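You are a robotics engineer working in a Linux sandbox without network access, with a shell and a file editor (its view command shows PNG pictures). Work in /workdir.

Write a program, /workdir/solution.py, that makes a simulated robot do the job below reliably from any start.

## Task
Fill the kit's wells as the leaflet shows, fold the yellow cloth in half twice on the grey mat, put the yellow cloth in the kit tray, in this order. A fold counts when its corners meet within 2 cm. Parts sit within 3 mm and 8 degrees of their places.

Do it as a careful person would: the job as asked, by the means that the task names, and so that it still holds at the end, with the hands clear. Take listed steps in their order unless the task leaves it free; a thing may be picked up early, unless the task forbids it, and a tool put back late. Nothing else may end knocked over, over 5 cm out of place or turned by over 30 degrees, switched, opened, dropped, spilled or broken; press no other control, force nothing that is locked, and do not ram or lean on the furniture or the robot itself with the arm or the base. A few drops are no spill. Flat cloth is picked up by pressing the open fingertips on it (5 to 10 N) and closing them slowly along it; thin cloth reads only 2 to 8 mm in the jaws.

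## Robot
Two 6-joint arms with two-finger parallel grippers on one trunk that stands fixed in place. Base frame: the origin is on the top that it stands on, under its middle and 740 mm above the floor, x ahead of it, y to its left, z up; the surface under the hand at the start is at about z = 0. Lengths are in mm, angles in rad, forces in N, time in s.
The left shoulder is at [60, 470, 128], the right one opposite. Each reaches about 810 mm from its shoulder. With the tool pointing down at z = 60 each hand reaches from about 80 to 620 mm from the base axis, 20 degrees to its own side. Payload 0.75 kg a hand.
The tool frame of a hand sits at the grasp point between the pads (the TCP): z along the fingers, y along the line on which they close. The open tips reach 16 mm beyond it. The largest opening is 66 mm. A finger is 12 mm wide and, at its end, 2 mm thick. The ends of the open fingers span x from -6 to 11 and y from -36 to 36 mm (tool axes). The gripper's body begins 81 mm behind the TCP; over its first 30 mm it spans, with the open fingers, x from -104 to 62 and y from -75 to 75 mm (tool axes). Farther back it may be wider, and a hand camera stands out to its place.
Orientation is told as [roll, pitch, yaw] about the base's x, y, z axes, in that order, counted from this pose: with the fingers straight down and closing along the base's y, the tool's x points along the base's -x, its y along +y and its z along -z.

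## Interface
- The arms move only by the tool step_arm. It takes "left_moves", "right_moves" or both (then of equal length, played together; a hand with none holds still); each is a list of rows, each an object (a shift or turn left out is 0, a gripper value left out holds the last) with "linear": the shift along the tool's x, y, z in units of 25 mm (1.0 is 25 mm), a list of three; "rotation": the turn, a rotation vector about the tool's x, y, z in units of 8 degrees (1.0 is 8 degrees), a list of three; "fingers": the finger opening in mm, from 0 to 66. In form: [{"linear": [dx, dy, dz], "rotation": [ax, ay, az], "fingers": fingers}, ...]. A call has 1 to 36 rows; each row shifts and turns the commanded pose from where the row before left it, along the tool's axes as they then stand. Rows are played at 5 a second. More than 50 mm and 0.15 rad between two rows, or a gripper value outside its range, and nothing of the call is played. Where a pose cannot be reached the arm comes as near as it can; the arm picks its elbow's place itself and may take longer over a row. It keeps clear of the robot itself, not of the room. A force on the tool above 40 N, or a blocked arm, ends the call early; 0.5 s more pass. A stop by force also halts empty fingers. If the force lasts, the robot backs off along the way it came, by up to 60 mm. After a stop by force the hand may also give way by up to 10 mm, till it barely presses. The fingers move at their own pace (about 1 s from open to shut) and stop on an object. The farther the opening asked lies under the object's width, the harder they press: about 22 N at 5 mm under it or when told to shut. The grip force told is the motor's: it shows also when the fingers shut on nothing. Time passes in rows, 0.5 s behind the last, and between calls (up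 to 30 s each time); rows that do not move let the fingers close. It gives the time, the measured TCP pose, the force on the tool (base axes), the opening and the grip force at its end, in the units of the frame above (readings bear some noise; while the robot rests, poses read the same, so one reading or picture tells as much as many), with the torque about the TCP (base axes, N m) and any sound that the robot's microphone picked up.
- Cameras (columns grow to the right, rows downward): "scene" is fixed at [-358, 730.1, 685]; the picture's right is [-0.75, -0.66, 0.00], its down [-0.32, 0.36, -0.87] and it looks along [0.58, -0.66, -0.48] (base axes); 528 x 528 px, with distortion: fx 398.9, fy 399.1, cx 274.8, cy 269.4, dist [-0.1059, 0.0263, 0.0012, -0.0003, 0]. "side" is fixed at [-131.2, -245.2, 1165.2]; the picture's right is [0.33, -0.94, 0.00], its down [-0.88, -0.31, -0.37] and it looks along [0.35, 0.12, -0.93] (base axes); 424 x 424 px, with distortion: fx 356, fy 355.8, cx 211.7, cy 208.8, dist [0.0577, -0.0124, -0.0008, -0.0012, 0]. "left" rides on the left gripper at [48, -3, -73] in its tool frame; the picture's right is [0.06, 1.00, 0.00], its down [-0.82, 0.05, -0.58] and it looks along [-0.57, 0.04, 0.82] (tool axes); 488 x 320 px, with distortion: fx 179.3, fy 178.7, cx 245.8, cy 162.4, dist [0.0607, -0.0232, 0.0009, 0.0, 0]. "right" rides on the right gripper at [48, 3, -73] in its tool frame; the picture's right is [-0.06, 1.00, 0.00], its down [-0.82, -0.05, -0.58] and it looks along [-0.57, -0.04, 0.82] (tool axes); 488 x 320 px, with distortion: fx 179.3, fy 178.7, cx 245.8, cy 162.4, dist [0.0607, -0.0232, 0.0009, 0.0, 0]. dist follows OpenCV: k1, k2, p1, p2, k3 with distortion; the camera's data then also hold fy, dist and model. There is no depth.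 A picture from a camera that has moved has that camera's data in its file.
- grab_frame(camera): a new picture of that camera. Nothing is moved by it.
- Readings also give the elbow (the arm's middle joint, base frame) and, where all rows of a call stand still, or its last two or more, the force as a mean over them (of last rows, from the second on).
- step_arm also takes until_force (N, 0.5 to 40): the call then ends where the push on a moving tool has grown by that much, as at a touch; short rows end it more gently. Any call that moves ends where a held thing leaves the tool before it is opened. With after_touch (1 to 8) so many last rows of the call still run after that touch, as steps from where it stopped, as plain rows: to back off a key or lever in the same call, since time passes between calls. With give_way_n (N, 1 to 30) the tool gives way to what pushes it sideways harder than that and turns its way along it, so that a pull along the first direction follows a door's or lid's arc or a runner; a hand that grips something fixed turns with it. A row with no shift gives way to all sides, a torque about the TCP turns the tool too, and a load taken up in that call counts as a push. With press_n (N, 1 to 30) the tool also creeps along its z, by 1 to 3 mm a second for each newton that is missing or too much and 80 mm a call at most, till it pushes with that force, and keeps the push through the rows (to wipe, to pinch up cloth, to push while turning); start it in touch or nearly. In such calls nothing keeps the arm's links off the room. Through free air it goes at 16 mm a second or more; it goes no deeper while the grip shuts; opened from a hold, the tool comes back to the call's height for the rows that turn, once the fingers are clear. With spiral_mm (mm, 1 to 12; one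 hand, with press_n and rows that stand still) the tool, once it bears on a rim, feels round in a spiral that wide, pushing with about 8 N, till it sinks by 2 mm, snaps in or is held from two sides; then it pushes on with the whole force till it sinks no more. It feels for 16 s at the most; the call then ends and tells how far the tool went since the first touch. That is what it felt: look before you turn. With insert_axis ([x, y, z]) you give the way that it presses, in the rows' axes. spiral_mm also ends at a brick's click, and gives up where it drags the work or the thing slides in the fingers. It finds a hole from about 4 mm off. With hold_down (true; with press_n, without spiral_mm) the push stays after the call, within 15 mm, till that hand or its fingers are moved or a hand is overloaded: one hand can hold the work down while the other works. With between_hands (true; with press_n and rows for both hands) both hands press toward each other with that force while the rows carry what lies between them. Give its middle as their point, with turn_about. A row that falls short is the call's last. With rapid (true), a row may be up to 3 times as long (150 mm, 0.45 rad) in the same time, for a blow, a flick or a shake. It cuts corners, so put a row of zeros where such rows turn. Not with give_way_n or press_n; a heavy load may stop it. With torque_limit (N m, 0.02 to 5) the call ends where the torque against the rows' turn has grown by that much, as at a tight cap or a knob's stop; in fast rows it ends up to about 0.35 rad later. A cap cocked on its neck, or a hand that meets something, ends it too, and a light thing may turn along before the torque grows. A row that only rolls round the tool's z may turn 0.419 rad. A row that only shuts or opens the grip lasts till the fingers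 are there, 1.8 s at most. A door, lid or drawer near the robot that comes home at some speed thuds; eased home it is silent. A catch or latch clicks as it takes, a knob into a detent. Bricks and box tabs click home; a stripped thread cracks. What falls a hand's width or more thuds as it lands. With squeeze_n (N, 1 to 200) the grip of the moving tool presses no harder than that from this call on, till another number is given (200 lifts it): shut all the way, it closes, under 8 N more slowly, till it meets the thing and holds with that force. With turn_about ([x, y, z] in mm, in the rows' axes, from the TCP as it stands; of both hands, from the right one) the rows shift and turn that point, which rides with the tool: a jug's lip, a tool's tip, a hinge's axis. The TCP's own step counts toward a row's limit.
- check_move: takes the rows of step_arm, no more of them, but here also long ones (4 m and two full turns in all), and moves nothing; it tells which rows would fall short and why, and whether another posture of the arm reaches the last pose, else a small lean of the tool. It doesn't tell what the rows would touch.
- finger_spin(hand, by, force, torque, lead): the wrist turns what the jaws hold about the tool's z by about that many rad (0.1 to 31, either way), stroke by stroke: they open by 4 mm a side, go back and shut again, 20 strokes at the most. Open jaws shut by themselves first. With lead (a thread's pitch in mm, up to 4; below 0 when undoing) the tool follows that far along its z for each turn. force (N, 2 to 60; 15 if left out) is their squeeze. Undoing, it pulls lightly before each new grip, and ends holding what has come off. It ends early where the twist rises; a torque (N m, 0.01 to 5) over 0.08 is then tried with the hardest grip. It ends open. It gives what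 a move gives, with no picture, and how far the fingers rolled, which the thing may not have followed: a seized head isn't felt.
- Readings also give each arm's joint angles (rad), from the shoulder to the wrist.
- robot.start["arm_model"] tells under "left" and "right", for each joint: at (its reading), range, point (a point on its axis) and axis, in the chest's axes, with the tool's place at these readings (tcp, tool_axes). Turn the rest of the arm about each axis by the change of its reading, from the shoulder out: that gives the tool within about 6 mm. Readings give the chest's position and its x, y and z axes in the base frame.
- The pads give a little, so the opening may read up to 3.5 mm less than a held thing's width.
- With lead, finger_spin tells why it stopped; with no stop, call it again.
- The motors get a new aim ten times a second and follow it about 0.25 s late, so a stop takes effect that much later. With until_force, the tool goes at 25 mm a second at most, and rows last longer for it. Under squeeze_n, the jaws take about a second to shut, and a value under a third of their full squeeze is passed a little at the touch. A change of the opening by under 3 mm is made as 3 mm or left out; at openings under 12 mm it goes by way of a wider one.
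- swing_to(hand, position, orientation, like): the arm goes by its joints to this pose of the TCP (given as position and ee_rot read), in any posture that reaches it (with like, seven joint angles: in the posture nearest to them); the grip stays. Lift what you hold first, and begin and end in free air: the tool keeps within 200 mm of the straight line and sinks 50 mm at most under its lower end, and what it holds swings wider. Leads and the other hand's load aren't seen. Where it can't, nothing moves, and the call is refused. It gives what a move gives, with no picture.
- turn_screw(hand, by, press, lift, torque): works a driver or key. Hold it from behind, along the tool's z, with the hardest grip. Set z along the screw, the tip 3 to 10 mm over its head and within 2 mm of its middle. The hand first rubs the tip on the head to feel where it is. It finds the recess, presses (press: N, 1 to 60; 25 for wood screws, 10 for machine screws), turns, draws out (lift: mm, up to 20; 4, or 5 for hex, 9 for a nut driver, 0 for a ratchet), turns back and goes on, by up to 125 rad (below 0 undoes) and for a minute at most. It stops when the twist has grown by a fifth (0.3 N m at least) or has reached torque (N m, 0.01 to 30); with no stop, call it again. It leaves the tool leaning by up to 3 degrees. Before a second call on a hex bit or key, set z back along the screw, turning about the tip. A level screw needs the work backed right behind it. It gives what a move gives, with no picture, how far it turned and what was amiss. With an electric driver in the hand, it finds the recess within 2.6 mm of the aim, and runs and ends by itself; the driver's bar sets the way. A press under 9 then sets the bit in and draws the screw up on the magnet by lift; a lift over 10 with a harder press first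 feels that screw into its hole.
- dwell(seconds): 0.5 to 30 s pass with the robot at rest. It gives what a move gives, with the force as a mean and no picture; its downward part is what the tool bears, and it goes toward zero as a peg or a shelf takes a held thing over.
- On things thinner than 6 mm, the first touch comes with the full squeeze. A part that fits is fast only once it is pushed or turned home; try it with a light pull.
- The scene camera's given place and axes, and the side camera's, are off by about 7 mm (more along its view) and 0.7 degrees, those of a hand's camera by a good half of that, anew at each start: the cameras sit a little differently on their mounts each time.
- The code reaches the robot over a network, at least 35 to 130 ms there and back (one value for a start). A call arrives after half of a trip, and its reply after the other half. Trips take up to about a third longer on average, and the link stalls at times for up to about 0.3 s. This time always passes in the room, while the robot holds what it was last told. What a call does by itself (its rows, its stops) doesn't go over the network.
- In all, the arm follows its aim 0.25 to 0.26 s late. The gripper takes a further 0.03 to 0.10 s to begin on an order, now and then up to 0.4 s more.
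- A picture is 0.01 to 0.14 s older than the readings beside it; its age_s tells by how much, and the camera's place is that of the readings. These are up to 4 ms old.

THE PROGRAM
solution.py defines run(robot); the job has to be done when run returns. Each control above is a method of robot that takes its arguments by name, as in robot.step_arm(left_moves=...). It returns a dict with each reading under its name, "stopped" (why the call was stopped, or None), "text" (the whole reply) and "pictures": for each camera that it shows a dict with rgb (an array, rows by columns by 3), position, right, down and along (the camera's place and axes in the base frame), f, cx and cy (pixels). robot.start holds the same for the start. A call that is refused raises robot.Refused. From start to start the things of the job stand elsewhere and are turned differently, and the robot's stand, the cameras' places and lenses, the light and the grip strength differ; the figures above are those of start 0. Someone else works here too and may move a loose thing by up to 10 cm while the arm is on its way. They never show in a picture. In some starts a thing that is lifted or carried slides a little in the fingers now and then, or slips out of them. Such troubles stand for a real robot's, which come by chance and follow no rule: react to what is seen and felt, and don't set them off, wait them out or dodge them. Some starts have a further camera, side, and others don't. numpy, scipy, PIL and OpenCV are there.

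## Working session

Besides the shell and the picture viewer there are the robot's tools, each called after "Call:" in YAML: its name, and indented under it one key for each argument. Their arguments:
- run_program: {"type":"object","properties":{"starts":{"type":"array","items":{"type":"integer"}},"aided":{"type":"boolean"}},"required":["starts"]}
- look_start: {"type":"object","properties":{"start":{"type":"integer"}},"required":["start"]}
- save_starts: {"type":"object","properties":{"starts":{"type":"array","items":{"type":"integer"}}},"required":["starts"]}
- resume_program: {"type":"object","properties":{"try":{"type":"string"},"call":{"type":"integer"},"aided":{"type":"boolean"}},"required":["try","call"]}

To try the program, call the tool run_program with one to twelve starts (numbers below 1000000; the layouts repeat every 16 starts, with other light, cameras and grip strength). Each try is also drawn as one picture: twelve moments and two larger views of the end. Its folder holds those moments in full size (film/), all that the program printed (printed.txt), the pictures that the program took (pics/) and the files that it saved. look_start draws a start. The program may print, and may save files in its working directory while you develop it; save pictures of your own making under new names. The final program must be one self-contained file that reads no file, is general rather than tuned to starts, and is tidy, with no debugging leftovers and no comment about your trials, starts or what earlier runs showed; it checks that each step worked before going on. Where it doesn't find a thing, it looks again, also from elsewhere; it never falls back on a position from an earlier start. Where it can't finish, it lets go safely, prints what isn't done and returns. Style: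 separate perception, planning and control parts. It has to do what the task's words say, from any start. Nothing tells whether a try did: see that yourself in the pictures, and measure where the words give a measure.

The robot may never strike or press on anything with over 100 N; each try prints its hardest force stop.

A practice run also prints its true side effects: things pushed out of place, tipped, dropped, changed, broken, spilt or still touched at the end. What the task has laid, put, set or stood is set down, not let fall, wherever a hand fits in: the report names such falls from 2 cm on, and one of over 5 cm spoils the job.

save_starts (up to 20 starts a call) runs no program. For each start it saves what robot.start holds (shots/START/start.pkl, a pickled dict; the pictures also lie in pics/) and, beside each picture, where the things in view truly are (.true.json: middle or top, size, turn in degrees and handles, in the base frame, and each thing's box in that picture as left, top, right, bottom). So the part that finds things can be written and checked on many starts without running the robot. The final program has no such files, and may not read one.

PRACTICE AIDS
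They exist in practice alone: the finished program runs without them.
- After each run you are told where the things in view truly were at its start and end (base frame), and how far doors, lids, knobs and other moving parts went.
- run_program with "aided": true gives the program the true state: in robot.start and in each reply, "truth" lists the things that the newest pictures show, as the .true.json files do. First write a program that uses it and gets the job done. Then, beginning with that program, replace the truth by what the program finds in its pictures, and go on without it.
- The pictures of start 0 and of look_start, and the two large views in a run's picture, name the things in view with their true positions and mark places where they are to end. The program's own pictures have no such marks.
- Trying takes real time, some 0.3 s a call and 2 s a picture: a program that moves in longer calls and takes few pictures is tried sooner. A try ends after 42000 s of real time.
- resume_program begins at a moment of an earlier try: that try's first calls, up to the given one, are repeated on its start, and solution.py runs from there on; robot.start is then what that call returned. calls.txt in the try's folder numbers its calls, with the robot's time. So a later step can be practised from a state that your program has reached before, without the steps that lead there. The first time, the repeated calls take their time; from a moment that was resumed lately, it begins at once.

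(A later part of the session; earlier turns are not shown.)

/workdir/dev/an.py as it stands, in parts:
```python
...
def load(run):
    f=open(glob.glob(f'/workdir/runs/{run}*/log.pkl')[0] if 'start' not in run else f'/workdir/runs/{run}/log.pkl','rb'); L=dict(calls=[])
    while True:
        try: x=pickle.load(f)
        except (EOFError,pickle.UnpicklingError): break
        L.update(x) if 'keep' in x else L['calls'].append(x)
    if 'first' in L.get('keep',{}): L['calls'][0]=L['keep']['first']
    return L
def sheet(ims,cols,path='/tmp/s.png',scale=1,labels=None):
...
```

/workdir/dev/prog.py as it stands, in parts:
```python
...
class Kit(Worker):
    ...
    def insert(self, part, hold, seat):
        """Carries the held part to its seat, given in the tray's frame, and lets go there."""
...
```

View /tmp/s.png

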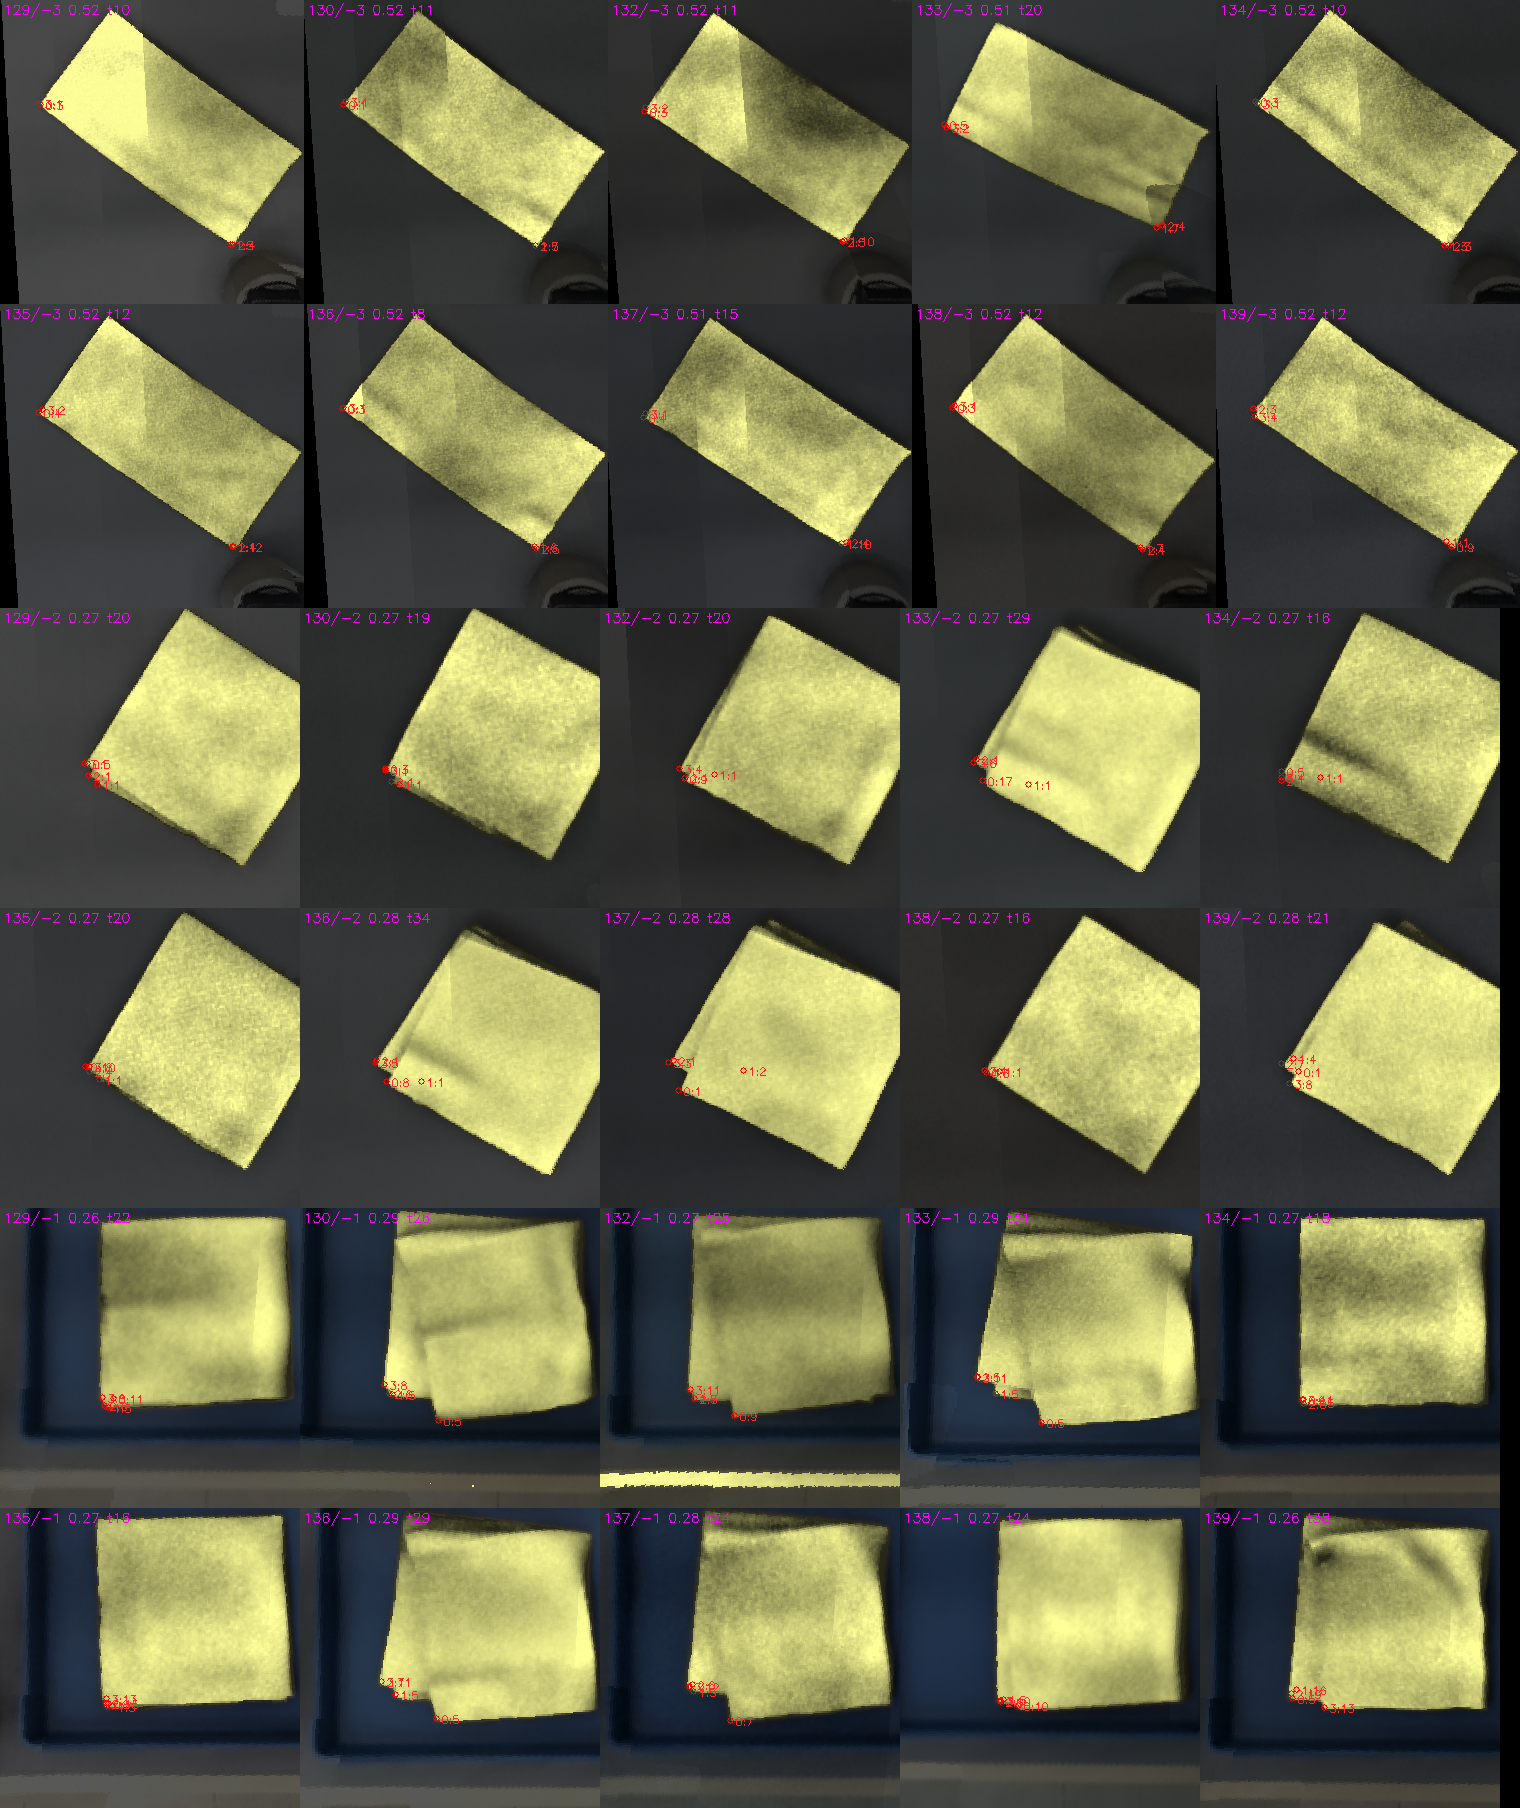

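```bash
cd /workdir && cat > /tmp/a.py <<'E'
import sys; sys.path.insert(0,'/workdir/dev')
from an import *
np.set_printoptions(precision=2)
for run,k in (('038_start129',320),('038_start138',357)):
    L=load(run); a=L['keep']['arms']['right']
    for i in range(k-3,k+3):
        c=L['calls'][i]; r=c['reply']
        if 'right_position' in r: print(i,c['name'],len(c['kw'].get('right_moves',[])),r['time'],r['right_position'],r['right_ee_rot'],r['right_joint angles'],r['right_elbow'],r['right_wrist_force'],r['stopped'])
    print(L['calls'][k]['reply']['text'][:900])
print(L['calls'][0]['reply']['arm_model']['right'])
E
python3 /tmp/a.py; grep -l "upper arm" runs/03*/log.txt; sed -n 95,247p src/10_geometry.py
```

```text
317 step_arm 1 475.0 [97.5, -274.2, 32.8] [0.028, -0.009, 0.002] [1.384, -0.293, 0.0, 2.595, -0.003, 0.812, 1.384] [54.0, -499.0, 431.9] [0.3, 0.9, 1.5] None
318 step_arm 4 476.4 [96.5, -313.4, 26.0] [0.046, -0.01, 0.004] [1.34, -0.435, 0.0, 2.735, 0.002, 0.796, 1.335] [44.1, -540.0, 424.9] [-0.4, 5.3, -1.0] None
319 step_arm 6 478.2 [98.4, -329.0, 97.8] [0.039, -0.016, -0.016] [1.312, -0.689, 0.0, 2.601, -0.005, 1.19, 1.33] [23.1, -610.0, 397.0] [-1.8, -0.6, -3.4] None
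320 step_arm 13 481.2 [82.5, -343.0, 215.2] [-0.031, -0.007, 1.136] [1.445, -0.78, 0.0, 2.244, -0.031, 1.681, 0.304] [39.1, -638.0, 383.1] [-0.9, 1.7, 3.1] stopped in row 12 (right hand): the arm was blocked (upper arm on something outside); the commanded pose is now the measured one
321 step_arm 4 482.6 [83.8, -343.3, 235.5] [-0.031, -0.002, 1.126] [1.433, -0.766, 0.0, 2.171, -0.031, 1.747, 0.302] [36.8, -634.0, 385.0] [-2.0, -1.8, -4.0] None
322 step_arm 4 484.1 [71.1, -312.2, 254.1] [-0.016, 0.023, 1.54] [1.52, -0.646, 0.0, 2.047, -0.017, 1.763, -0.023] [53.1, -603.1, 404.1] [-0.3, -3.1, -4.5] None
time: 481.2
left_position: [295.0, 403.9, 225.8]
left_ee_rot: [0.009, 0.033, -1.079]
left_wrist_force: [0.6, -0.4, 0.9]
left_wrist_torque: [0.06, 0.04, 0.02]
left_finger_gap: 66.1
left_gripper_force: 0.1
left_joint angles: [0.298, -0.368, 0.0, 1.951, -0.031, 1.576, -0.782]
left_elbow: [9.9, 485.0, 428.9]
right_position: [82.5, -343.0, 215.2]
right_ee_rot: [-0.031, -0.007, 1.136]
right_wrist_force: [-0.9, 1.7, 3.1]
right_wrist_torque: [-0.05, -0.03, 0.07]
right_finger_gap: 66.1
right_gripper_force: 0.1
right_joint angles: [1.445, -0.78, 0.0, 2.244, -0.031, 1.681, 0.304]
right_elbow: [39.1, -638.0, 383.1]
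right joints allow a turn about the tool's z of: [2.618, -3.316]
the right upper arm leant on something, up to 41 N
chest position: [0.1, 0.0, 128.0]
chest axes: [[1.0, 0.0001, 0.0], [-0.0001, 1.0, 0.0], [0.0, 0.0, 1.0]]
hardest press of base, trunk or arm so far: 41 N
stops so far: 1
sto
354 step_arm 1 503.8 [94.7, -283.1, 27.2] [0.012, 0.002, -0.005] [1.384, -0.297, 0.0, 2.621, 0.007, 0.805, 1.384] [53.8, -500.1, 431.9] [0.2, 1.6, 0.1] None
355 step_arm 4 505.1 [93.3, -313.6, 22.8] [0.049, 0.0, -0.002] [1.347, -0.428, 0.0, 2.744, 0.016, 0.778, 1.335] [43.9, -538.9, 426.0] [-0.5, 8.5, 6.2] None
356 step_arm 6 507.0 [89.3, -336.7, 88.3] [0.016, 0.005, -0.009] [1.34, -0.693, 0.0, 2.635, 0.01, 1.185, 1.344] [27.0, -612.2, 397.0] [0.4, -0.3, -4.1] None
357 step_arm 14 509.6 [76.1, -346.2, 184.5] [-0.028, 0.026, 0.953] [1.459, -0.777, 0.0, 2.347, -0.012, 1.607, 0.504] [40.9, -637.1, 383.8] [3.6, 2.3, 1.8] stopped in row 11 (right hand): the arm was blocked (upper arm on something outside); the commanded pose is now the measured one
358 step_arm 4 511.1 [76.3, -345.4, 208.1] [-0.03, 0.028, 0.961] [1.459, -0.768, 0.0, 2.264, -0.012, 1.686, 0.496] [41.9, -635.0, 384.9] [-2.8, -2.6, -5.0] None
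359 step_arm 6 512.8 [62.9, -309.1, 251.5] [-0.002, 0.024, 1.581] [1.557, -0.637, 0.0, 2.053, -0.003, 1.751, -0.026] [58.1, -601.0, 404.9] [0.2, -4.2, -4.2] None
time: 509.6
left_position: [288.8, 393.2, 225.2]
left_ee_rot: [-0.054, -0.035, -1.058]
left_wrist_force: [0.9, -1.2, 2.1]
left_wrist_torque: [0.05, 0.05, 0.07]
left_finger_gap: 66.1
left_gripper_force: 0.0
left_joint angles: [0.272, -0.38, 0.0, 1.965, 0.063, 1.571, -0.787]
left_elbow: [5.8, 485.0, 428.9]
right_position: [76.1, -346.2, 184.5]
right_ee_rot: [-0.028, 0.026, 0.953]
right_wrist_force: [3.6, 2.3, 1.8]
right_wrist_torque: [-0.07, 0.07, 0.06]
right_finger_gap: 66.1
right_gripper_force: 0.1
right_joint angles: [1.459, -0.777, 0.0, 2.347, -0.012, 1.607, 0.504]
right_elbow: [40.9, -637.1, 383.8]
right joints allow a turn about the tool's z of: [2.443, -3.491]
the right upper arm leant on something, up to 48 N
chest position: [-0.1, 0.0, 128.2]
chest axes: [[1.0, 0.0, 0.0], [0.0, 1.0, 0.0001], [0.0, -0.0001, 1.0]]
hardest press of base, trunk or arm so far: 47 N
stops so far: 1
stop
{'at': [0.00122, -0.26093, 0.0, 1.52629, -0.00192, 1.89403, 0.0], 'range': [[-3.05433, 3.05433], [-1.81514, 1.22173], [0.0, 0.0], [0.03491, 3.10669], [-3.05433, 3.05433], [-1.8326, 2.19911], [-3.05433, 3.05433]], 'point': [[60.0, -470.0, -48.0], [60.0, -470.0, 0.0], [60.0, -470.0, 0.0], [40.1, -470.0, 305.2], [230.9, -469.8, 365.4], [326.2, -469.7, 395.5], [324.4, -469.9, 290.8]], 'axis': [[0.0, 0.0, 1.0], [-0.0013, 1.0, 0.0], [0.0, 0.0, 0.0], [-0.0013, 1.0, 0.0], [0.9537, 0.0012, 0.3008], [-0.0007, 1.0, -0.0019], [-0.0177, -0.0019, -0.9998]], 'slides': [False, False, False, False, False, False, False], 'tcp': [322.8, -470.0, 195.8], 'tool_axes': [[-0.9999, 0.0002, 0.017], [0.0002, 1.0, -0.0019], [-0.017, -0.0019, -0.9999]]}
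runs/038_start129/log.txt
runs/038_start138/log.txt
    def yaw(self):
        return bearing(self.R[:, 0])

    @property
    def facing(self):
        """The yaw of a tool pose: the way that the hand's camera looks."""
        return wrap(bearing(self.R[:, 1]) - np.pi / 2)


def placed(x, y, yaw):
    """The pose of a thing that stands on the table."""
    return Pose([x, y, 0], rotation(yaw * Z))


def tool_pose(position, yaw, pitch=0.0, roll=0.0):
    """A tool pose; with no pitch and roll the fingers point down, and the camera looks along yaw."""
    return Pose(position, Rotation.from_euler("xyz", [roll, pitch, yaw]).as_matrix() @ POINTING_DOWN)


def robust_fit(residuals, start, prior, spread, scale, rounds=5):
    """Gauss-Newton fit that plays down residuals beyond scale; prior and spread hold each unknown."""
    x = np.array(start, float)
    for _ in range(rounds):
        r = residuals(x)
        jacobian = np.array([residuals(x + step) - r for step in np.diag(spread * 1e-3)]).T * 1e3
        weight = 1 / (scale ** 2 + r ** 2) / 4
        hessian = jacobian.T @ (jacobian * weight[:, None]) + np.eye(len(x))
        x = x - spread * np.linalg.solve(hessian, jacobian.T @ (weight * r) + (x - prior) / spread)
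    return x


class Arm:
    """Kinematics of one arm, and the errors by which its true pose differs from the one read.

    The errors are six joint offsets, two bends under the arm's weight, the shift and tilt of its
    foot and the shift and turn of the hand's camera.
    """

    ERROR_SPREAD = np.r_[np.array([1.5, 1, 1, 3, 2, 3, 0.5, 0.5]) * DEG, 3, 3, 2, 0.2 * DEG, 0.2 * DEG,
                         4, 4, 4, np.full(3, 0.4 * DEG)]

    def __init__(self, model, chest):
        joints = [0, 1, 3, 4, 5, 6]
        shoulder, elbow, wrist = np.array(model["point"])[[1, 3, 5]]
        self.shoulder = shoulder + chest
        self.upper, self.fore = norm(elbow - shoulder), norm(wrist - elbow)
        self.hand = norm(model["tcp"] - wrist)
        outward = np.cross(model["axis"][1], Z)
        self.bend = np.arctan2((elbow - shoulder) @ outward, (elbow - shoulder)[2]) - model["at"][1]
        self.limits = np.array(model["range"])[joints]
        self.errors = np.zeros(len(self.ERROR_SPREAD))
        self.mount = None

    def elbow_and_wrist(self, q):
        outward = heading(q[0])
        upper, fore = q[1] + self.bend, q[1] + q[2]
        elbow = self.shoulder + self.upper * (np.sin(upper) * outward + np.cos(upper) * Z)
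        return elbow, elbow + self.fore * (np.sin(fore) * outward + np.cos(fore) * Z)

    def read_pose(self, q):
        """The tool pose that the robot tells at these joint angles."""
        R = (rotation(q[0] * Z) @ rotation((q[1] + q[2]) * Y)
             @ rotation(q[3] * Z) @ rotation(q[4] * Y) @ rotation(q[5] * Z))
        return Pose(self.elbow_and_wrist(q)[1] + self.hand * R[:, 2], R)

    def read_joints(self, pose):
        """Inverse of read_pose, elbow up and wrist bent down; the arm is stretched if too short."""
        wrist = pose.p - self.hand * pose.R[:, 2] - self.shoulder
        reach = norm(wrist)
        cosines = np.array([self.upper ** 2 + reach ** 2 - self.fore ** 2, self.fore ** 2 + reach ** 2 - self.upper ** 2])
        raised, lowered = np.arccos(np.clip(cosines / (2 * reach * np.array([self.upper, self.fore])), -1, 1))
        waist, slope = bearing(wrist), np.arccos(wrist[2] / reach)
        shoulder, fore = slope - raised - self.bend, slope + lowered
        W = (rotation(waist * Z) @ rotation(fore * Y)).T @ pose.R
        return np.array([waist, shoulder, fore - shoulder, np.arctan2(W[1, 2], W[0, 2]),
                         np.arccos(np.clip(W[2, 2], -1, 1)), np.arctan2(W[2, 1], -W[2, 0])])

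    def levers(self, q):
        """How far the arm's weight hangs out from the shoulder and from the elbow, about 0 to 1."""
        fore = np.sin(q[1] + q[2])
        return np.array([0.6 * np.sin(q[1] + self.bend) + 0.4 * fore, fore])

    def joint_errors(self, q, errors):
        return errors[:6] + np.r_[0, errors[6:8] * (self.levers(q) - [0.5, 0.9]), 0, 0, 0]

    def foot_error(self, errors):
        tilt = rotation([errors[11], errors[12], 0])
        return Pose(errors[8:11] + self.shoulder - tilt @ self.shoulder, tilt)

    def true_pose(self, q, errors=None):
        errors = self.errors if errors is None else errors
        return self.foot_error(errors) * self.read_pose(q + self.joint_errors(q, errors))

    def true_mount(self, errors=None):
        """The hand camera's pose in the tool frame."""
        return self.mount.nudged((self.errors if errors is None else errors)[13:])

    def joints(self, pose):
        """The joint readings at which the tool truly has this pose."""
        q = self.read_joints(self.foot_error(self.errors).inverse() * pose)
        return q - self.joint_errors(q, self.errors)

    def margin(self, q):
        """The least angle left to a joint's end, a stretched elbow or a straight wrist."""
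        return min((q - self.limits[:, 0]).min(), (self.limits[:, 1] - q).min(),
                   q[2] - self.bend - 0.2, q[4] - 0.2, 2.0 - abs(q[3]))

    def within_reach(self, q):
        return np.clip(q, np.maximum(self.limits[:, 0] + 0.02, [-9, -9, self.bend + 0.1, -9, -9, -9]), self.limits[:, 1] - 0.02)

    def surfaces(self, q, body):
        """Points on the forearm and those of body, given in the tool frame: where they truly are, and where the robot takes them to be."""
        elbow, wrist = self.elbow_and_wrist(q)
        side = np.cross(Z, heading(q[0]))
        under = unit(np.cross(wrist - elbow, side))
        forearm = np.linspace(elbow, wrist, 14)[:, None] + 35 * np.array([side, -side, under, -under])
        return np.array([np.r_[pose(body), forearm.reshape(-1, 3)] for pose in (self.true_pose(q), self.read_pose(q))])


# A finger's cross-sections in the tool frame: z, least x, greatest x, thickness beyond the opening.
FINGER_SECTIONS = [(16, -1, 9, 2), (-10, -10, 17, 12), (-40, -20, 34, 24), (-70, -20, 30, 24)]
# A finger as the hand's camera sees it: two convex pieces, with y counted from the opening.
FINGER_PIECES = np.array([[(9.3, 0, 16.3), (-1, 0, 16.3), (9.3, 2, 16.3), (15, 11, -10), (17.5, 17, -27), (-25, 5, -60), (0, 30, -55)],
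                          [(17, 14, -20), (17.5, 17, -27), (20, 30, -36), (17, 60, -40), (-20, 110, -58), (-25, 5, -60), (0, 5, -20)]])
TIP = np.array([4.0, 0.0, 16.0])
PAD = np.array([4.0, 0.0, 10.0])
FULL_GAP = 66.0

TRAY_RIM = np.array([133.4, 127.8, 30.4])
TRAY_FOOT = np.array([130.2, 126.1, 5.0])
TRAY_INSIDE = np.array([129.2, 123.5])
TRAY_FLOOR = 4.0
FOAM_FRONT, FOAM_TOP = 65.7, 28.5
WELLS_X = 100.5
MAT_HALF = np.array([310.0, 460.0, 0.0])
LEAFLET_HALF = np.array([96.5, 210.0, 0.0])
LEAFLET_HEIGHT = 265.0
CLOTH_SIDE = 300.0


def hand_points(gap):
    """Points on those faces of a hand that can meet something, in the tool frame."""
    sections = np.array(FINGER_SECTIONS[::-1], float)
    fingers = []
    for z in (16, 7, -2, -11, -21, -32, -44, -57):
        low, high, thick = (np.interp(z, sections[:, 0], column) for column in sections.T[1:])
        sides = gap / 2 + np.linspace(0, thick, 2 + int(thick / 13))
        fingers.append(grid(np.linspace(low, high, 2 + int((high - low) / 13)), np.r_[sides, -sides], [z]))
    wrist = [48 * heading(np.arange(12) * np.pi / 6) + z * Z for z in (-125, -160, -195, -230)]
    return np.concatenate(fingers + wrist + [grid(np.linspace(-22, 28, 5), np.linspace(-78, 78, 13), [-72]),
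                                             grid([40, 52, 64], [-18, -6, 6, 18], [-68]),
                                             grid(np.linspace(-112, -36, 7), np.linspace(-33, 33, 6), [-85]),
                                             grid([-112, 66], [-30, 0, 30], [-115, -145])])
```

```bash
cd /workdir && awk '/LOOK none/{f=1} f' runs/038_start131/log.txt | grep -vE "PULL|SPREAD" | cut -c1-200; cat src/50_paths.py
```

```text
[142 175s] LOOK none 4 [[151, 147, 5], [219, 91, 1], [196, 57, 22], [279, 203, 1]] [46, 88, 102, 127, 140, 169] 0.24 63.0 | seen 23 [127, 137, 158, 160] 11.5 38.5 not
[142 175s] MOVE pull -3 {'left': (array([277.2, 181.8,   0.1]), array([   0.,    0., -100.]), array([   0.,    0., -100.]))}
[144 178s] bare 125 4
[147 182s] touch l [-0.9 -0.1  3. ]
[158 196s] LOOK pull 4 [[120, 208, 1], [214, 91, 3], [435, 89, 1], [355, 376, 1]] [150, 221, 289, 298, 319, 336] 0.68 49.0 | seen 64 [148, 244, 299, 313] 29.2 21.8 not
[158 196s] MOVE pull 0 {'left': (array([141. , 205.7,   0.1]), array([   0.,    0., -100.]), array([   0.,    0., -100.]))}
[160 198s] bare 1684 0
[163 203s] touch l [-0.8 -0.4  3.2]
[174 213s] LOOK pull 4 [[119, 208, 1], [214, 91, 3], [435, 89, 1], [355, 376, 1]] [151, 221, 290, 298, 319, 337] 0.68 49.0 | seen 64 [146, 247, 299, 313] 28.8 21.2 not
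[174 213s] MOVE pull 0 {'left': (array([141.1, 205.3,   0.1]), array([   0.,    0., -100.]), array([   0.,    0., -100.]))}
[176 216s] bare 1690 0
[179 220s] touch l [0.5 0.5 3.3]
[190 230s] LOOK pull 4 [[119, 208, 1], [214, 91, 3], [435, 89, 1], [355, 376, 1]] [151, 221, 290, 298, 319, 337] 0.68 49.0 | seen 64 [148, 245, 299, 314] 29.3 20.8 not
[190 230s] MOVE pull 0 {'left': (array([141.1, 205.7,   0.1]), array([   0.,    0., -100.]), array([   0.,    0., -100.]))}
[192 234s] bare 1693 0
[195 238s] touch l [-0.4 -0.8  3.4]
[206 248s] LOOK pull 4 [[119, 208, 1], [214, 91, 3], [435, 89, 1], [355, 376, 1]] [151, 221, 290, 298, 319, 337] 0.68 49.0 | seen 64 [147, 247, 298, 314] 29.0 21.0 not
[206 248s] MOVE pull 0 {'left': (array([141.4, 206.2,   0.1]), array([   0.,    0., -100.]), array([   0.,    0., -100.]))}
[208 251s] bare 1706 0
[211 255s] touch l [-0.8 -0.2  3.3]
[222 265s] LOOK pull 4 [[119, 208, 1], [214, 91, 3], [435, 89, 1], [355, 376, 1]] [151, 221, 290, 298, 319, 337] 0.68 49.0 | seen 64 [148, 246, 298, 312] 28.4 21.7 not
[222 265s] MOVE pull -8 {'left': (array([178.6, 127.1,   0.7]), array([ -0.,  12., -99.]), array([ -0.,  12., -99.]))}
[224 268s] bare 1472 0
[227 272s] touch l [0.1 0.  3.9]
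[238 287s] LOOK pull 4 [[19, 135, 1], [193, -65, 8], [410, 18, 1], [276, 282, 1]] [233, 266, 296, 296, 357, 409] 0.91 22.0 | seen 87 [242, 290, 293, 299] 10.0 10.5 not
[238 287s] MOVE spread near -66 {'left': (array([ 54.4, 134. ,   0.1]), array([   0.,    0., -100.]), array([  0.,  12., -99.])), 'right': (array([184.3, -46.4,   0.7]), array([  8.,  -9., -99.]), arr
[242 299s] bare 1945 0
[243 299s] bare 1412 0
[248 305s] touch l [0.6 0.  3.6] r [ 1.5 -0.3  3.7]
[250 318s] pinched l 8N gap 4.8 r 8N gap 3.1
[266 346s] LOOK spread near 4 [[72, 336, 1], [47, 92, 4], [286, 10, 1], [335, 303, 1]] [245, 254, 265, 298, 358, 391] 0.82 24.0 | seen 78 [252, 253, 262, 300] 9.8 16.5 not
[266 346s] MOVE slide away -1 {'left': (array([290.9, 157. ,   0.1]), array([   0.,    0., -100.]), array([   0.,    0., -100.]))}
[268 350s] bare 2838 0
[271 354s] touch l [0.2 0.8 2.7]
[282 367s] LOOK slide away 4 [[106, 329, 6], [74, 69, 12], [344, -3, 1], [395, 290, 1]] [262, 280, 292, 297, 390, 408] 0.92 20.0 | seen 88 [256, 285, 295, 299] 8.1 23.6 not
[282 367s] MOVE slide near -1 {'left': (array([116.7, 201.2,   0.1]), array([   0.,    0., -100.]), array([   0.,    0., -100.]))}
[284 371s] bare 3356 0
[287 375s] touch l [-0.9 -0.4  4. ]
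[298 387s] LOOK slide near 4 [[43, 341, 3], [37, 70, 9], [308, 25, 1], [336, 317, 1]] [271, 276, 294, 294, 389, 413] 0.93 20.0 | seen 90 [269, 286, 294, 296] 8.6 16.7 not
[298 387s] MOVE slide away -1 {'left': (array([300.1, 169. ,   0.1]), array([   0.,    0., -100.]), array([   0.,    0., -100.]))}
[300 391s] bare 3354 0
[303 395s] touch l [-0.5  0.8  2.6]
[314 408s] LOOK slide away 4 [[107, 337, 4], [76, 58, 10], [362, 11, 1], [399, 307, 1]] [281, 291, 293, 298, 409, 414] 0.98 10.0 | seen 94 [283, 293, 294, 297] 2.6 4.0 not
[314 408s] MOVE first fold -39 {'right': (array([223.3,  55.2,   0.7]), array([  1.,  12., -99.]), array([   0.,    0., -100.])), 'left': (array([253.1, 301.3,   0.1]), array([   0.,    0., -100.]), a
[318 420s] bare 2815 0
[319 420s] bare 1191 0
[324 426s] touch r [-1.7  1.   2. ] l [1.2 0.8 3.2]
[326 435s] pinched r 8N gap 4.4 l 16N gap 5.0
[341 458s] RESULT first fold pairs [20, 46, 264, 283, 296, 316] C [[-132, 135, 5], [-102, -146, 9], [-65, -173, 9], [-131, 116, 2]] 32.0 | seen 48 [144, 148, 296, 302] 2.6 19.4 not
[341 458s] HANG [229.7 268.1   0. ] c0@4 m0.66 47
[341 458s] MOVE hang -13 {'left': (array([236.9, 237.9,   0.1]), array([   0.,    0., -100.]), array([   0.,    0., -100.]))}
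[343 462s] bare 847 0
[347 467s] touch l [-0.1 -0.8  3.5]
[349 475s] pinched l 9N gap 3.6
[363 497s] LOOK hang 4 [[387, 318, 1], [267, 239, 2], [248, 213, 1], [353, 301, 2]] [32, 38, 107, 138, 144, 175] 0.29 42.0 | seen 26 [63, 109, 235, 315] 41.5 37.7 not
[363 497s] time up
[363 497s] real 1956


# ======================================================================================
# Planning: paths
# ======================================================================================

def between(arm, start, end):
    """A function that gives the poses on the straight way from start (0) to end (1), and the turn on it.

    The tool spins about its own axis the way round that the wrist allows.
    """
    swing = np.cross(start.R[:, 2], end.R[:, 2])
    swing = unit(swing) * np.arctan2(norm(swing), start.R[:, 2] @ end.R[:, 2])
    spin = rotation_vector((rotation(swing) @ start.R).T @ end.R)[2]
    first, last = arm.joints(start), arm.joints(end)
    allowed = (last[5] - first[5]) - (last[0] - first[0])
    spin += 2 * np.pi * np.round((allowed - spin) / (2 * np.pi))

    def pose(share):
        return Pose(start.p + share * (end.p - start.p), rotation(share * swing) @ start.R @ rotation(share * spin * Z))
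    return pose, np.hypot(norm(swing), spin)


def nearest_on_path(poses, point):
    """The pose on the lines through these poses that lies nearest to a point."""
    options = []
    for start, end in zip(poses, poses[1:]):
        line = end.p - start.p
        share = np.clip((point - start.p) @ line / max(line @ line, 1e-9), 0, 1)
        options.append(Pose(start.p + share * line, start.R @ rotation(share * rotation_vector(start.R.T @ end.R))))
    return min(options, key=lambda pose: norm(pose.p - point))


def joint_paths(arms, routes, speed):
    """Joint angles for each row of routes that are passed together, leg by leg, easing in and out."""
    count = max(len(route) for route in routes.values())
    routes = {name: route + route[-1:] * (count - len(route)) for name, route in routes.items()}
    legs, rows = [], []
    for index in range(count - 1):
        ways = {name: between(arms[name], *route[index:index + 2]) for name, route in routes.items()}
        length = max(norm(route[index + 1].p - route[index].p) for route in routes.values())
        legs.append({name: way[0] for name, way in ways.items()})
        rows.append(max(length / min(speed / 5, 42), max(way[1] for way in ways.values()) / 0.12, 1e-6))
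    ends = np.r_[0, np.cumsum(rows)]
    pace = np.ones(int(np.ceil(ends[-1])) + (ends[-1] > 1))
    pace[[0, -1]] = 0.5
    paths = {name: [] for name in routes}
    for time in np.cumsum(pace) / pace.sum() * ends[-1]:
        index = min(np.searchsorted(ends, time) - 1, count - 2)
        for name, path in paths.items():
            path.append(arms[name].joints(legs[index][name]((time - ends[index]) / rows[index])))
    return paths


# ======================================================================================
# Planning: keeping clear of things
# ======================================================================================

# The robot's own mast and arm feet: x, y, radius and height.
ROBOT_FOOTPRINTS = [(0, 0, 51, 42), (0, 0, 45, 120), (-18, 0, 38, 600), (60, 470, 108, 18), (60, -470, 108, 18),
                    (60, 470, 80, 200), (60, -470, 80, 200)]


def round_things(scene, points, margin, without):
    """Upright cylinders, as x, y, radius and height, that make up the robot and the parts within a margin of the points."""
    discs = list(ROBOT_FOOTPRINTS)
    for part, pose in scene.parts.items():
        if part not in without:
            lean = norm(pose.R[:2, 2])
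            for z in np.linspace(part.height, 0, 9):
                radius = max(part.radius_at(z - 8 * (z > 8)), 5)
                discs.append((*pose(z * Z)[:2], radius, pose(z * Z)[2] + lean * radius))
    discs = np.array(discs, float)
    outside = np.maximum(points.min(0)[:2] - discs[:, :2], discs[:, :2] - points.max(0)[:2]).max(1)
    return discs[(outside < discs[:, 2] + margin) & (points[:, 2].min() < discs[:, 3] + margin)]


def needed_lift(scene, points, margin, without=()):
    """How far each set of points has to rise to keep a margin from all on the table."""
    flat = points.reshape(-1, 3)
    top = np.full(len(flat), -float(margin))
    if scene.tray not in without:
        on_tray = (abs(scene.tray.inverse()(flat)[:, :2]) < TRAY_RIM[:2] + margin).all(1)
        top[on_tray] = TRAY_RIM[2]
    x, y, _ = abs(scene.leaflet.inverse()(flat)).T - (margin + 4)
    top = np.maximum(top, np.where((y < LEAFLET_HALF[1]) & (x < LEAFLET_HALF[0]), LEAFLET_HEIGHT * (1 - np.maximum(x, 0) / LEAFLET_HALF[0]), -margin))
    for x, y, radius, height in round_things(scene, flat, margin, without):
        near = (flat[:, 0] - x) ** 2 + (flat[:, 1] - y) ** 2 < (radius + margin) ** 2
        top[near] = np.maximum(top[near], height)
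    return np.maximum(top + margin - flat[:, 2], 0).reshape(points.shape[:-1]).max(-1)


def room_for(scene, points, without=(), most=16.0):
    """The margin, from 0 to most, that each set of points keeps from all on the table; 0 too if it dips into the table."""
    flat = points.reshape(-1, 3)
    z = flat[:, 2]
    room = np.where(z < 0, 0, most)
    if scene.tray not in without:
        x, y, _ = local = scene.tray.inverse()(flat).T
        in_bay = np.min([TRAY_INSIDE[0] + x, FOAM_FRONT - x, TRAY_INSIDE[1] - abs(y)], 0) * (z > TRAY_FLOOR)
        room = np.minimum(room, np.maximum((abs(local.T) - TRAY_RIM).max(1), in_bay))
    x, y, _ = abs(scene.leaflet.inverse()(flat)).T - 4
    slope = LEAFLET_HEIGHT / LEAFLET_HALF[0]
    room = np.minimum(room, np.max([y - LEAFLET_HALF[1], z - LEAFLET_HEIGHT, (z - LEAFLET_HEIGHT + slope * x) / np.hypot(1, slope)], 0))
    for x, y, radius, height in round_things(scene, flat, most, without):
        room = np.minimum(room, np.maximum(np.hypot(flat[:, 0] - x, flat[:, 1] - y) - radius, z - height))
    return np.maximum(room, 0).reshape(points.shape[:-1]).min(-1)


def room_beside(other, surfaces, most=16.0):
    """The same for the margin of each of an arm's surfaces from the other arm's, both as they are and as the robot takes them."""
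    distances = [cKDTree(other[kind]).query(surfaces[..., kind, :, :], distance_upper_bound=most + 15)[0].min(-1) for kind in (0, 1)]
    return np.clip(np.min(distances, 0) - 14, 0, most)


def route_over(arm, scene, start, end, body, margin, without=(), via=None):
    """Poses from above start to above end, as low as the points of body, in the tool frame, can pass."""
    way, turn = between(arm, start, end)
    shares = np.linspace(0, 1, 3 + int(max(norm(end.p - start.p), 100 * turn) / 15))
    bend = np.zeros(3) if via is None else via
    poses = [way(share).shifted(np.sin(np.pi * share) * bend) for share in shares]
    lifts = needed_lift(scene, np.array([pose(body) for pose in poses]), margin, without)
    heights = np.array([pose.p[2] for pose in poses]) + lifts
    apart = np.maximum(abs(np.arange(len(poses))[:, None] - np.arange(len(poses))) - 2, 0)
    heights = (heights - 18 * apart).max(1)
    return [Pose(at_height(pose.p, z), pose.R) for pose, z in zip(poses, heights)]


def lowest_route(arm, scene, start, end, body, margin, without=()):
    """Of the straight route and some bent ones within reach, the one that stays lowest."""
    aside = unit(np.cross(end.p - start.p, Z))
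    routes = [route_over(arm, scene, start, end, body, margin, without, bend * aside) for bend in (0, 25, -25, 50, -50, 85, -85)]

    def cost(route):
        points = np.array([pose.p for pose in route])
        beyond_reach = min(arm.margin(arm.joints(pose)) for pose in route) < 0
        return 1e3 * beyond_reach + points[:, 2].max() + points[:, 2].mean() + 0.1 * norm(np.diff(points, axis=0)).sum()
    return min(routes, key=cost)


def swing_rows(arm, postures):
    """Joint angles for each row of a swing that takes the joints evenly from each posture to the next."""
    rows = []
    for start, end in zip(postures, postures[1:]):
        poses = [arm.read_pose(q) for q in np.linspace(start, end, 13)]
        steps = [first.inverse() * second for first, second in zip(poses, poses[1:])]
        count = 12 * max(max(norm(step.p) / 42, norm(rotation_vector(step.R)) / 0.12) for step in steps)
        rows += list(np.linspace(start, end, int(count) + 2)[1:])
    return rows


def free_swing(arm, scene, start, end, body, other):
    """The rows of a swing from one posture to another, by way of higher and drawn-back poses if room needs that."""
    def retreat(q, rise, back, ahead):
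        pose = arm.true_pose(q)
        return arm.within_reach(arm.joints(pose.shifted(rise * Z + ahead * X + back * unit((arm.shoulder - pose.p) * [1, 1, 0]))))

    def room(rows):
        surfaces = np.array([arm.surfaces(q, body) for q in rows])
        return np.min([room_for(scene, surfaces[:, 0]), room_beside(other, surfaces), surfaces[:, 0, :, 2].min(1) - 30], 0).min()

    enough, best = min(room([start, end]), 14) - 1, (-np.inf, None)
    for first, last in sorted(itertools.product([(0, 0, 0), (70, 0, 0), (70, 90, 0), (160, 0, 0), (160, 160, 0), (60, 40, 120)], repeat=2), key=np.sum):
        rows = swing_rows(arm, [start] + [retreat(q, *way) for q, way in ((start, first), (end, last)) if any(way)] + [end])
        best = max(best, (room(rows), rows), key=lambda option: option[0])
        if best[0] >= enough:
            break
    if best[0] < min(enough, 3):
        raise Hindered("there is no clear way for a hand")
    return best[1]


# ======================================================================================
# Planning: grasps
# ======================================================================================

YAWS = np.arange(-180, 180, 15) * DEG


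def open_gap(part):
    return min(2 * part.radius_at(part.grip_height) + 20, FULL_GAP)


def release_gap(part):
    return max(2 * part.radius_at(part.grip_height), 2 * part.radii[-1]) + 9


def merits(arm, scene, poses, gap, without):
    """How good each tool pose is, by its room and by the arm's ease there and above it; very low if impossible."""
    room = room_for(scene, np.array([pose(hand_points(gap)) for pose in poses]), without)
    joints = np.array([arm.joints(pose) for pose in poses])
    ease = np.array([min(arm.margin(q), arm.margin(arm.joints(pose.shifted(70 * Z)))) for q, pose in zip(joints, poses)])
    return room + 12 * np.minimum(ease, 0.35) - 1e3 * ((room < 2) | (ease < 0.03)), joints


def plan_transfer(arm, scene, part):
    """The best tool pose to grasp a standing part with, and the part's pose in its well that goes with it."""
    standing, best = scene.parts[part], (-500, None, None)
    for pitch in np.array([0, -12, 12, -25, -38, -50]) * DEG:
        grasps = [tool_pose(standing(part.grip_height * Z), yaw, pitch) * Pose(-PAD) for yaw in YAWS]
        seats = [scene.tray * part.well * placed(0, 0, yaw) for yaw in YAWS]
        hold = tool_pose(part.grip_height * Z, 0, pitch) * Pose(-PAD)
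        picking, from_joints = merits(arm, scene, grasps, open_gap(part), [part])
        placing, to_joints = merits(arm, scene, [seat * hold for seat in seats], release_gap(part), [part, scene.tray])
        merit = picking[:, None] + placing - 2 * abs(from_joints[:, 5:] - to_joints[:, 5]) - 10 * abs(pitch) - 0.5 * abs(to_joints[:, 5])
        pick, place = np.unravel_index(merit.argmax(), merit.shape)
        if merit[pick, place] > best[0]:
            best = merit[pick, place], grasps[pick], seats[place]
    if best[1] is None:
        raise Unfinished(f"the hand can't get at the {part.name}")
    return best[1:]


# Spots from which views take in all the table that the right hand works on.
SEARCH_SPOTS = np.array([(380, -380, 0), (320, -60, 0), (150, -220, 0), (260, 120, 0), (330, -540, 0), (520, -330, 0)], float)


def lookouts(arm, spot):
    """Two tool poses from which the hand's camera sees a spot of the table from different sides."""
    outward, chosen = bearing(spot - arm.shoulder), []
    for turn in (-35 * DEG, 35 * DEG):
        options = [tool_pose(at_height(spot - back * heading(outward + turn * share), 215), outward + turn * share, pitch * DEG)
                   for back, pitch, share in ((30, 5, 1), (90, -10, 1), (160, -25, 0.6), (260, -35, 0.3))]
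        chosen += [pose for pose in options if arm.margin(arm.joints(pose)) > 0.08 and norm((pose.p - arm.shoulder)[:2]) > 200][:1]
    return chosen
```

```bash
cd /workdir && grep -E "PULL|MOVE pull" runs/038_start131/log.txt | cut -c1-150 | head -20; cat > /tmp/a.py <<'E'
import sys; sys.path.insert(0,'/workdir/dev')
from an import *
import pickle
ims=[];lab=[]
for k in (1,10,3,8):
    s=pickle.load(open(f'/workdir/shots/{k}/start.pkl','rb'))
    ims.append(np.asarray(s['pictures']['scene']['rgb'])); lab.append(k)
sheet(ims,2,labels=lab,scale=1.4)
E
python3 /tmp/a.py
```

```text
[142 175s] PULL [281.  198.9   0. ] [ 78.3 178.6   0. ] c3@4 m0.85 17
[142 175s] MOVE pull -3 {'left': (array([277.2, 181.8,   0.1]), array([   0.,    0., -100.]), array([   0.,    0., -100.]))}
[158 196s] PULL [122.1 207.1   0. ] [0. 0. 0.] c0@2 m0.93 19
[158 196s] MOVE pull 0 {'left': (array([141. , 205.7,   0.1]), array([   0.,    0., -100.]), array([   0.,    0., -100.]))}
[174 213s] PULL [122.2 206.8   0. ] [0. 0. 0.] c0@4 m0.95 19
[174 213s] MOVE pull 0 {'left': (array([141.1, 205.3,   0.1]), array([   0.,    0., -100.]), array([   0.,    0., -100.]))}
[190 230s] PULL [122.1 207.    0. ] [0. 0. 0.] c0@3 m0.94 19
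[190 230s] MOVE pull 0 {'left': (array([141.1, 205.7,   0.1]), array([   0.,    0., -100.]), array([   0.,    0., -100.]))}
[206 248s] PULL [122.4 207.7   0. ] [0. 0. 0.] c0@4 m0.94 19
[206 248s] MOVE pull 0 {'left': (array([141.4, 206.2,   0.1]), array([   0.,    0., -100.]), array([   0.,    0., -100.]))}
[222 265s] PULL [167.2 118.    0. ] [ -33.2 -176.9    0. ] c1@54 m0.24 15
[222 265s] MOVE pull -8 {'left': (array([178.6, 127.1,   0.7]), array([ -0.,  12., -99.]), array([ -0.,  12., -99.]))}
```

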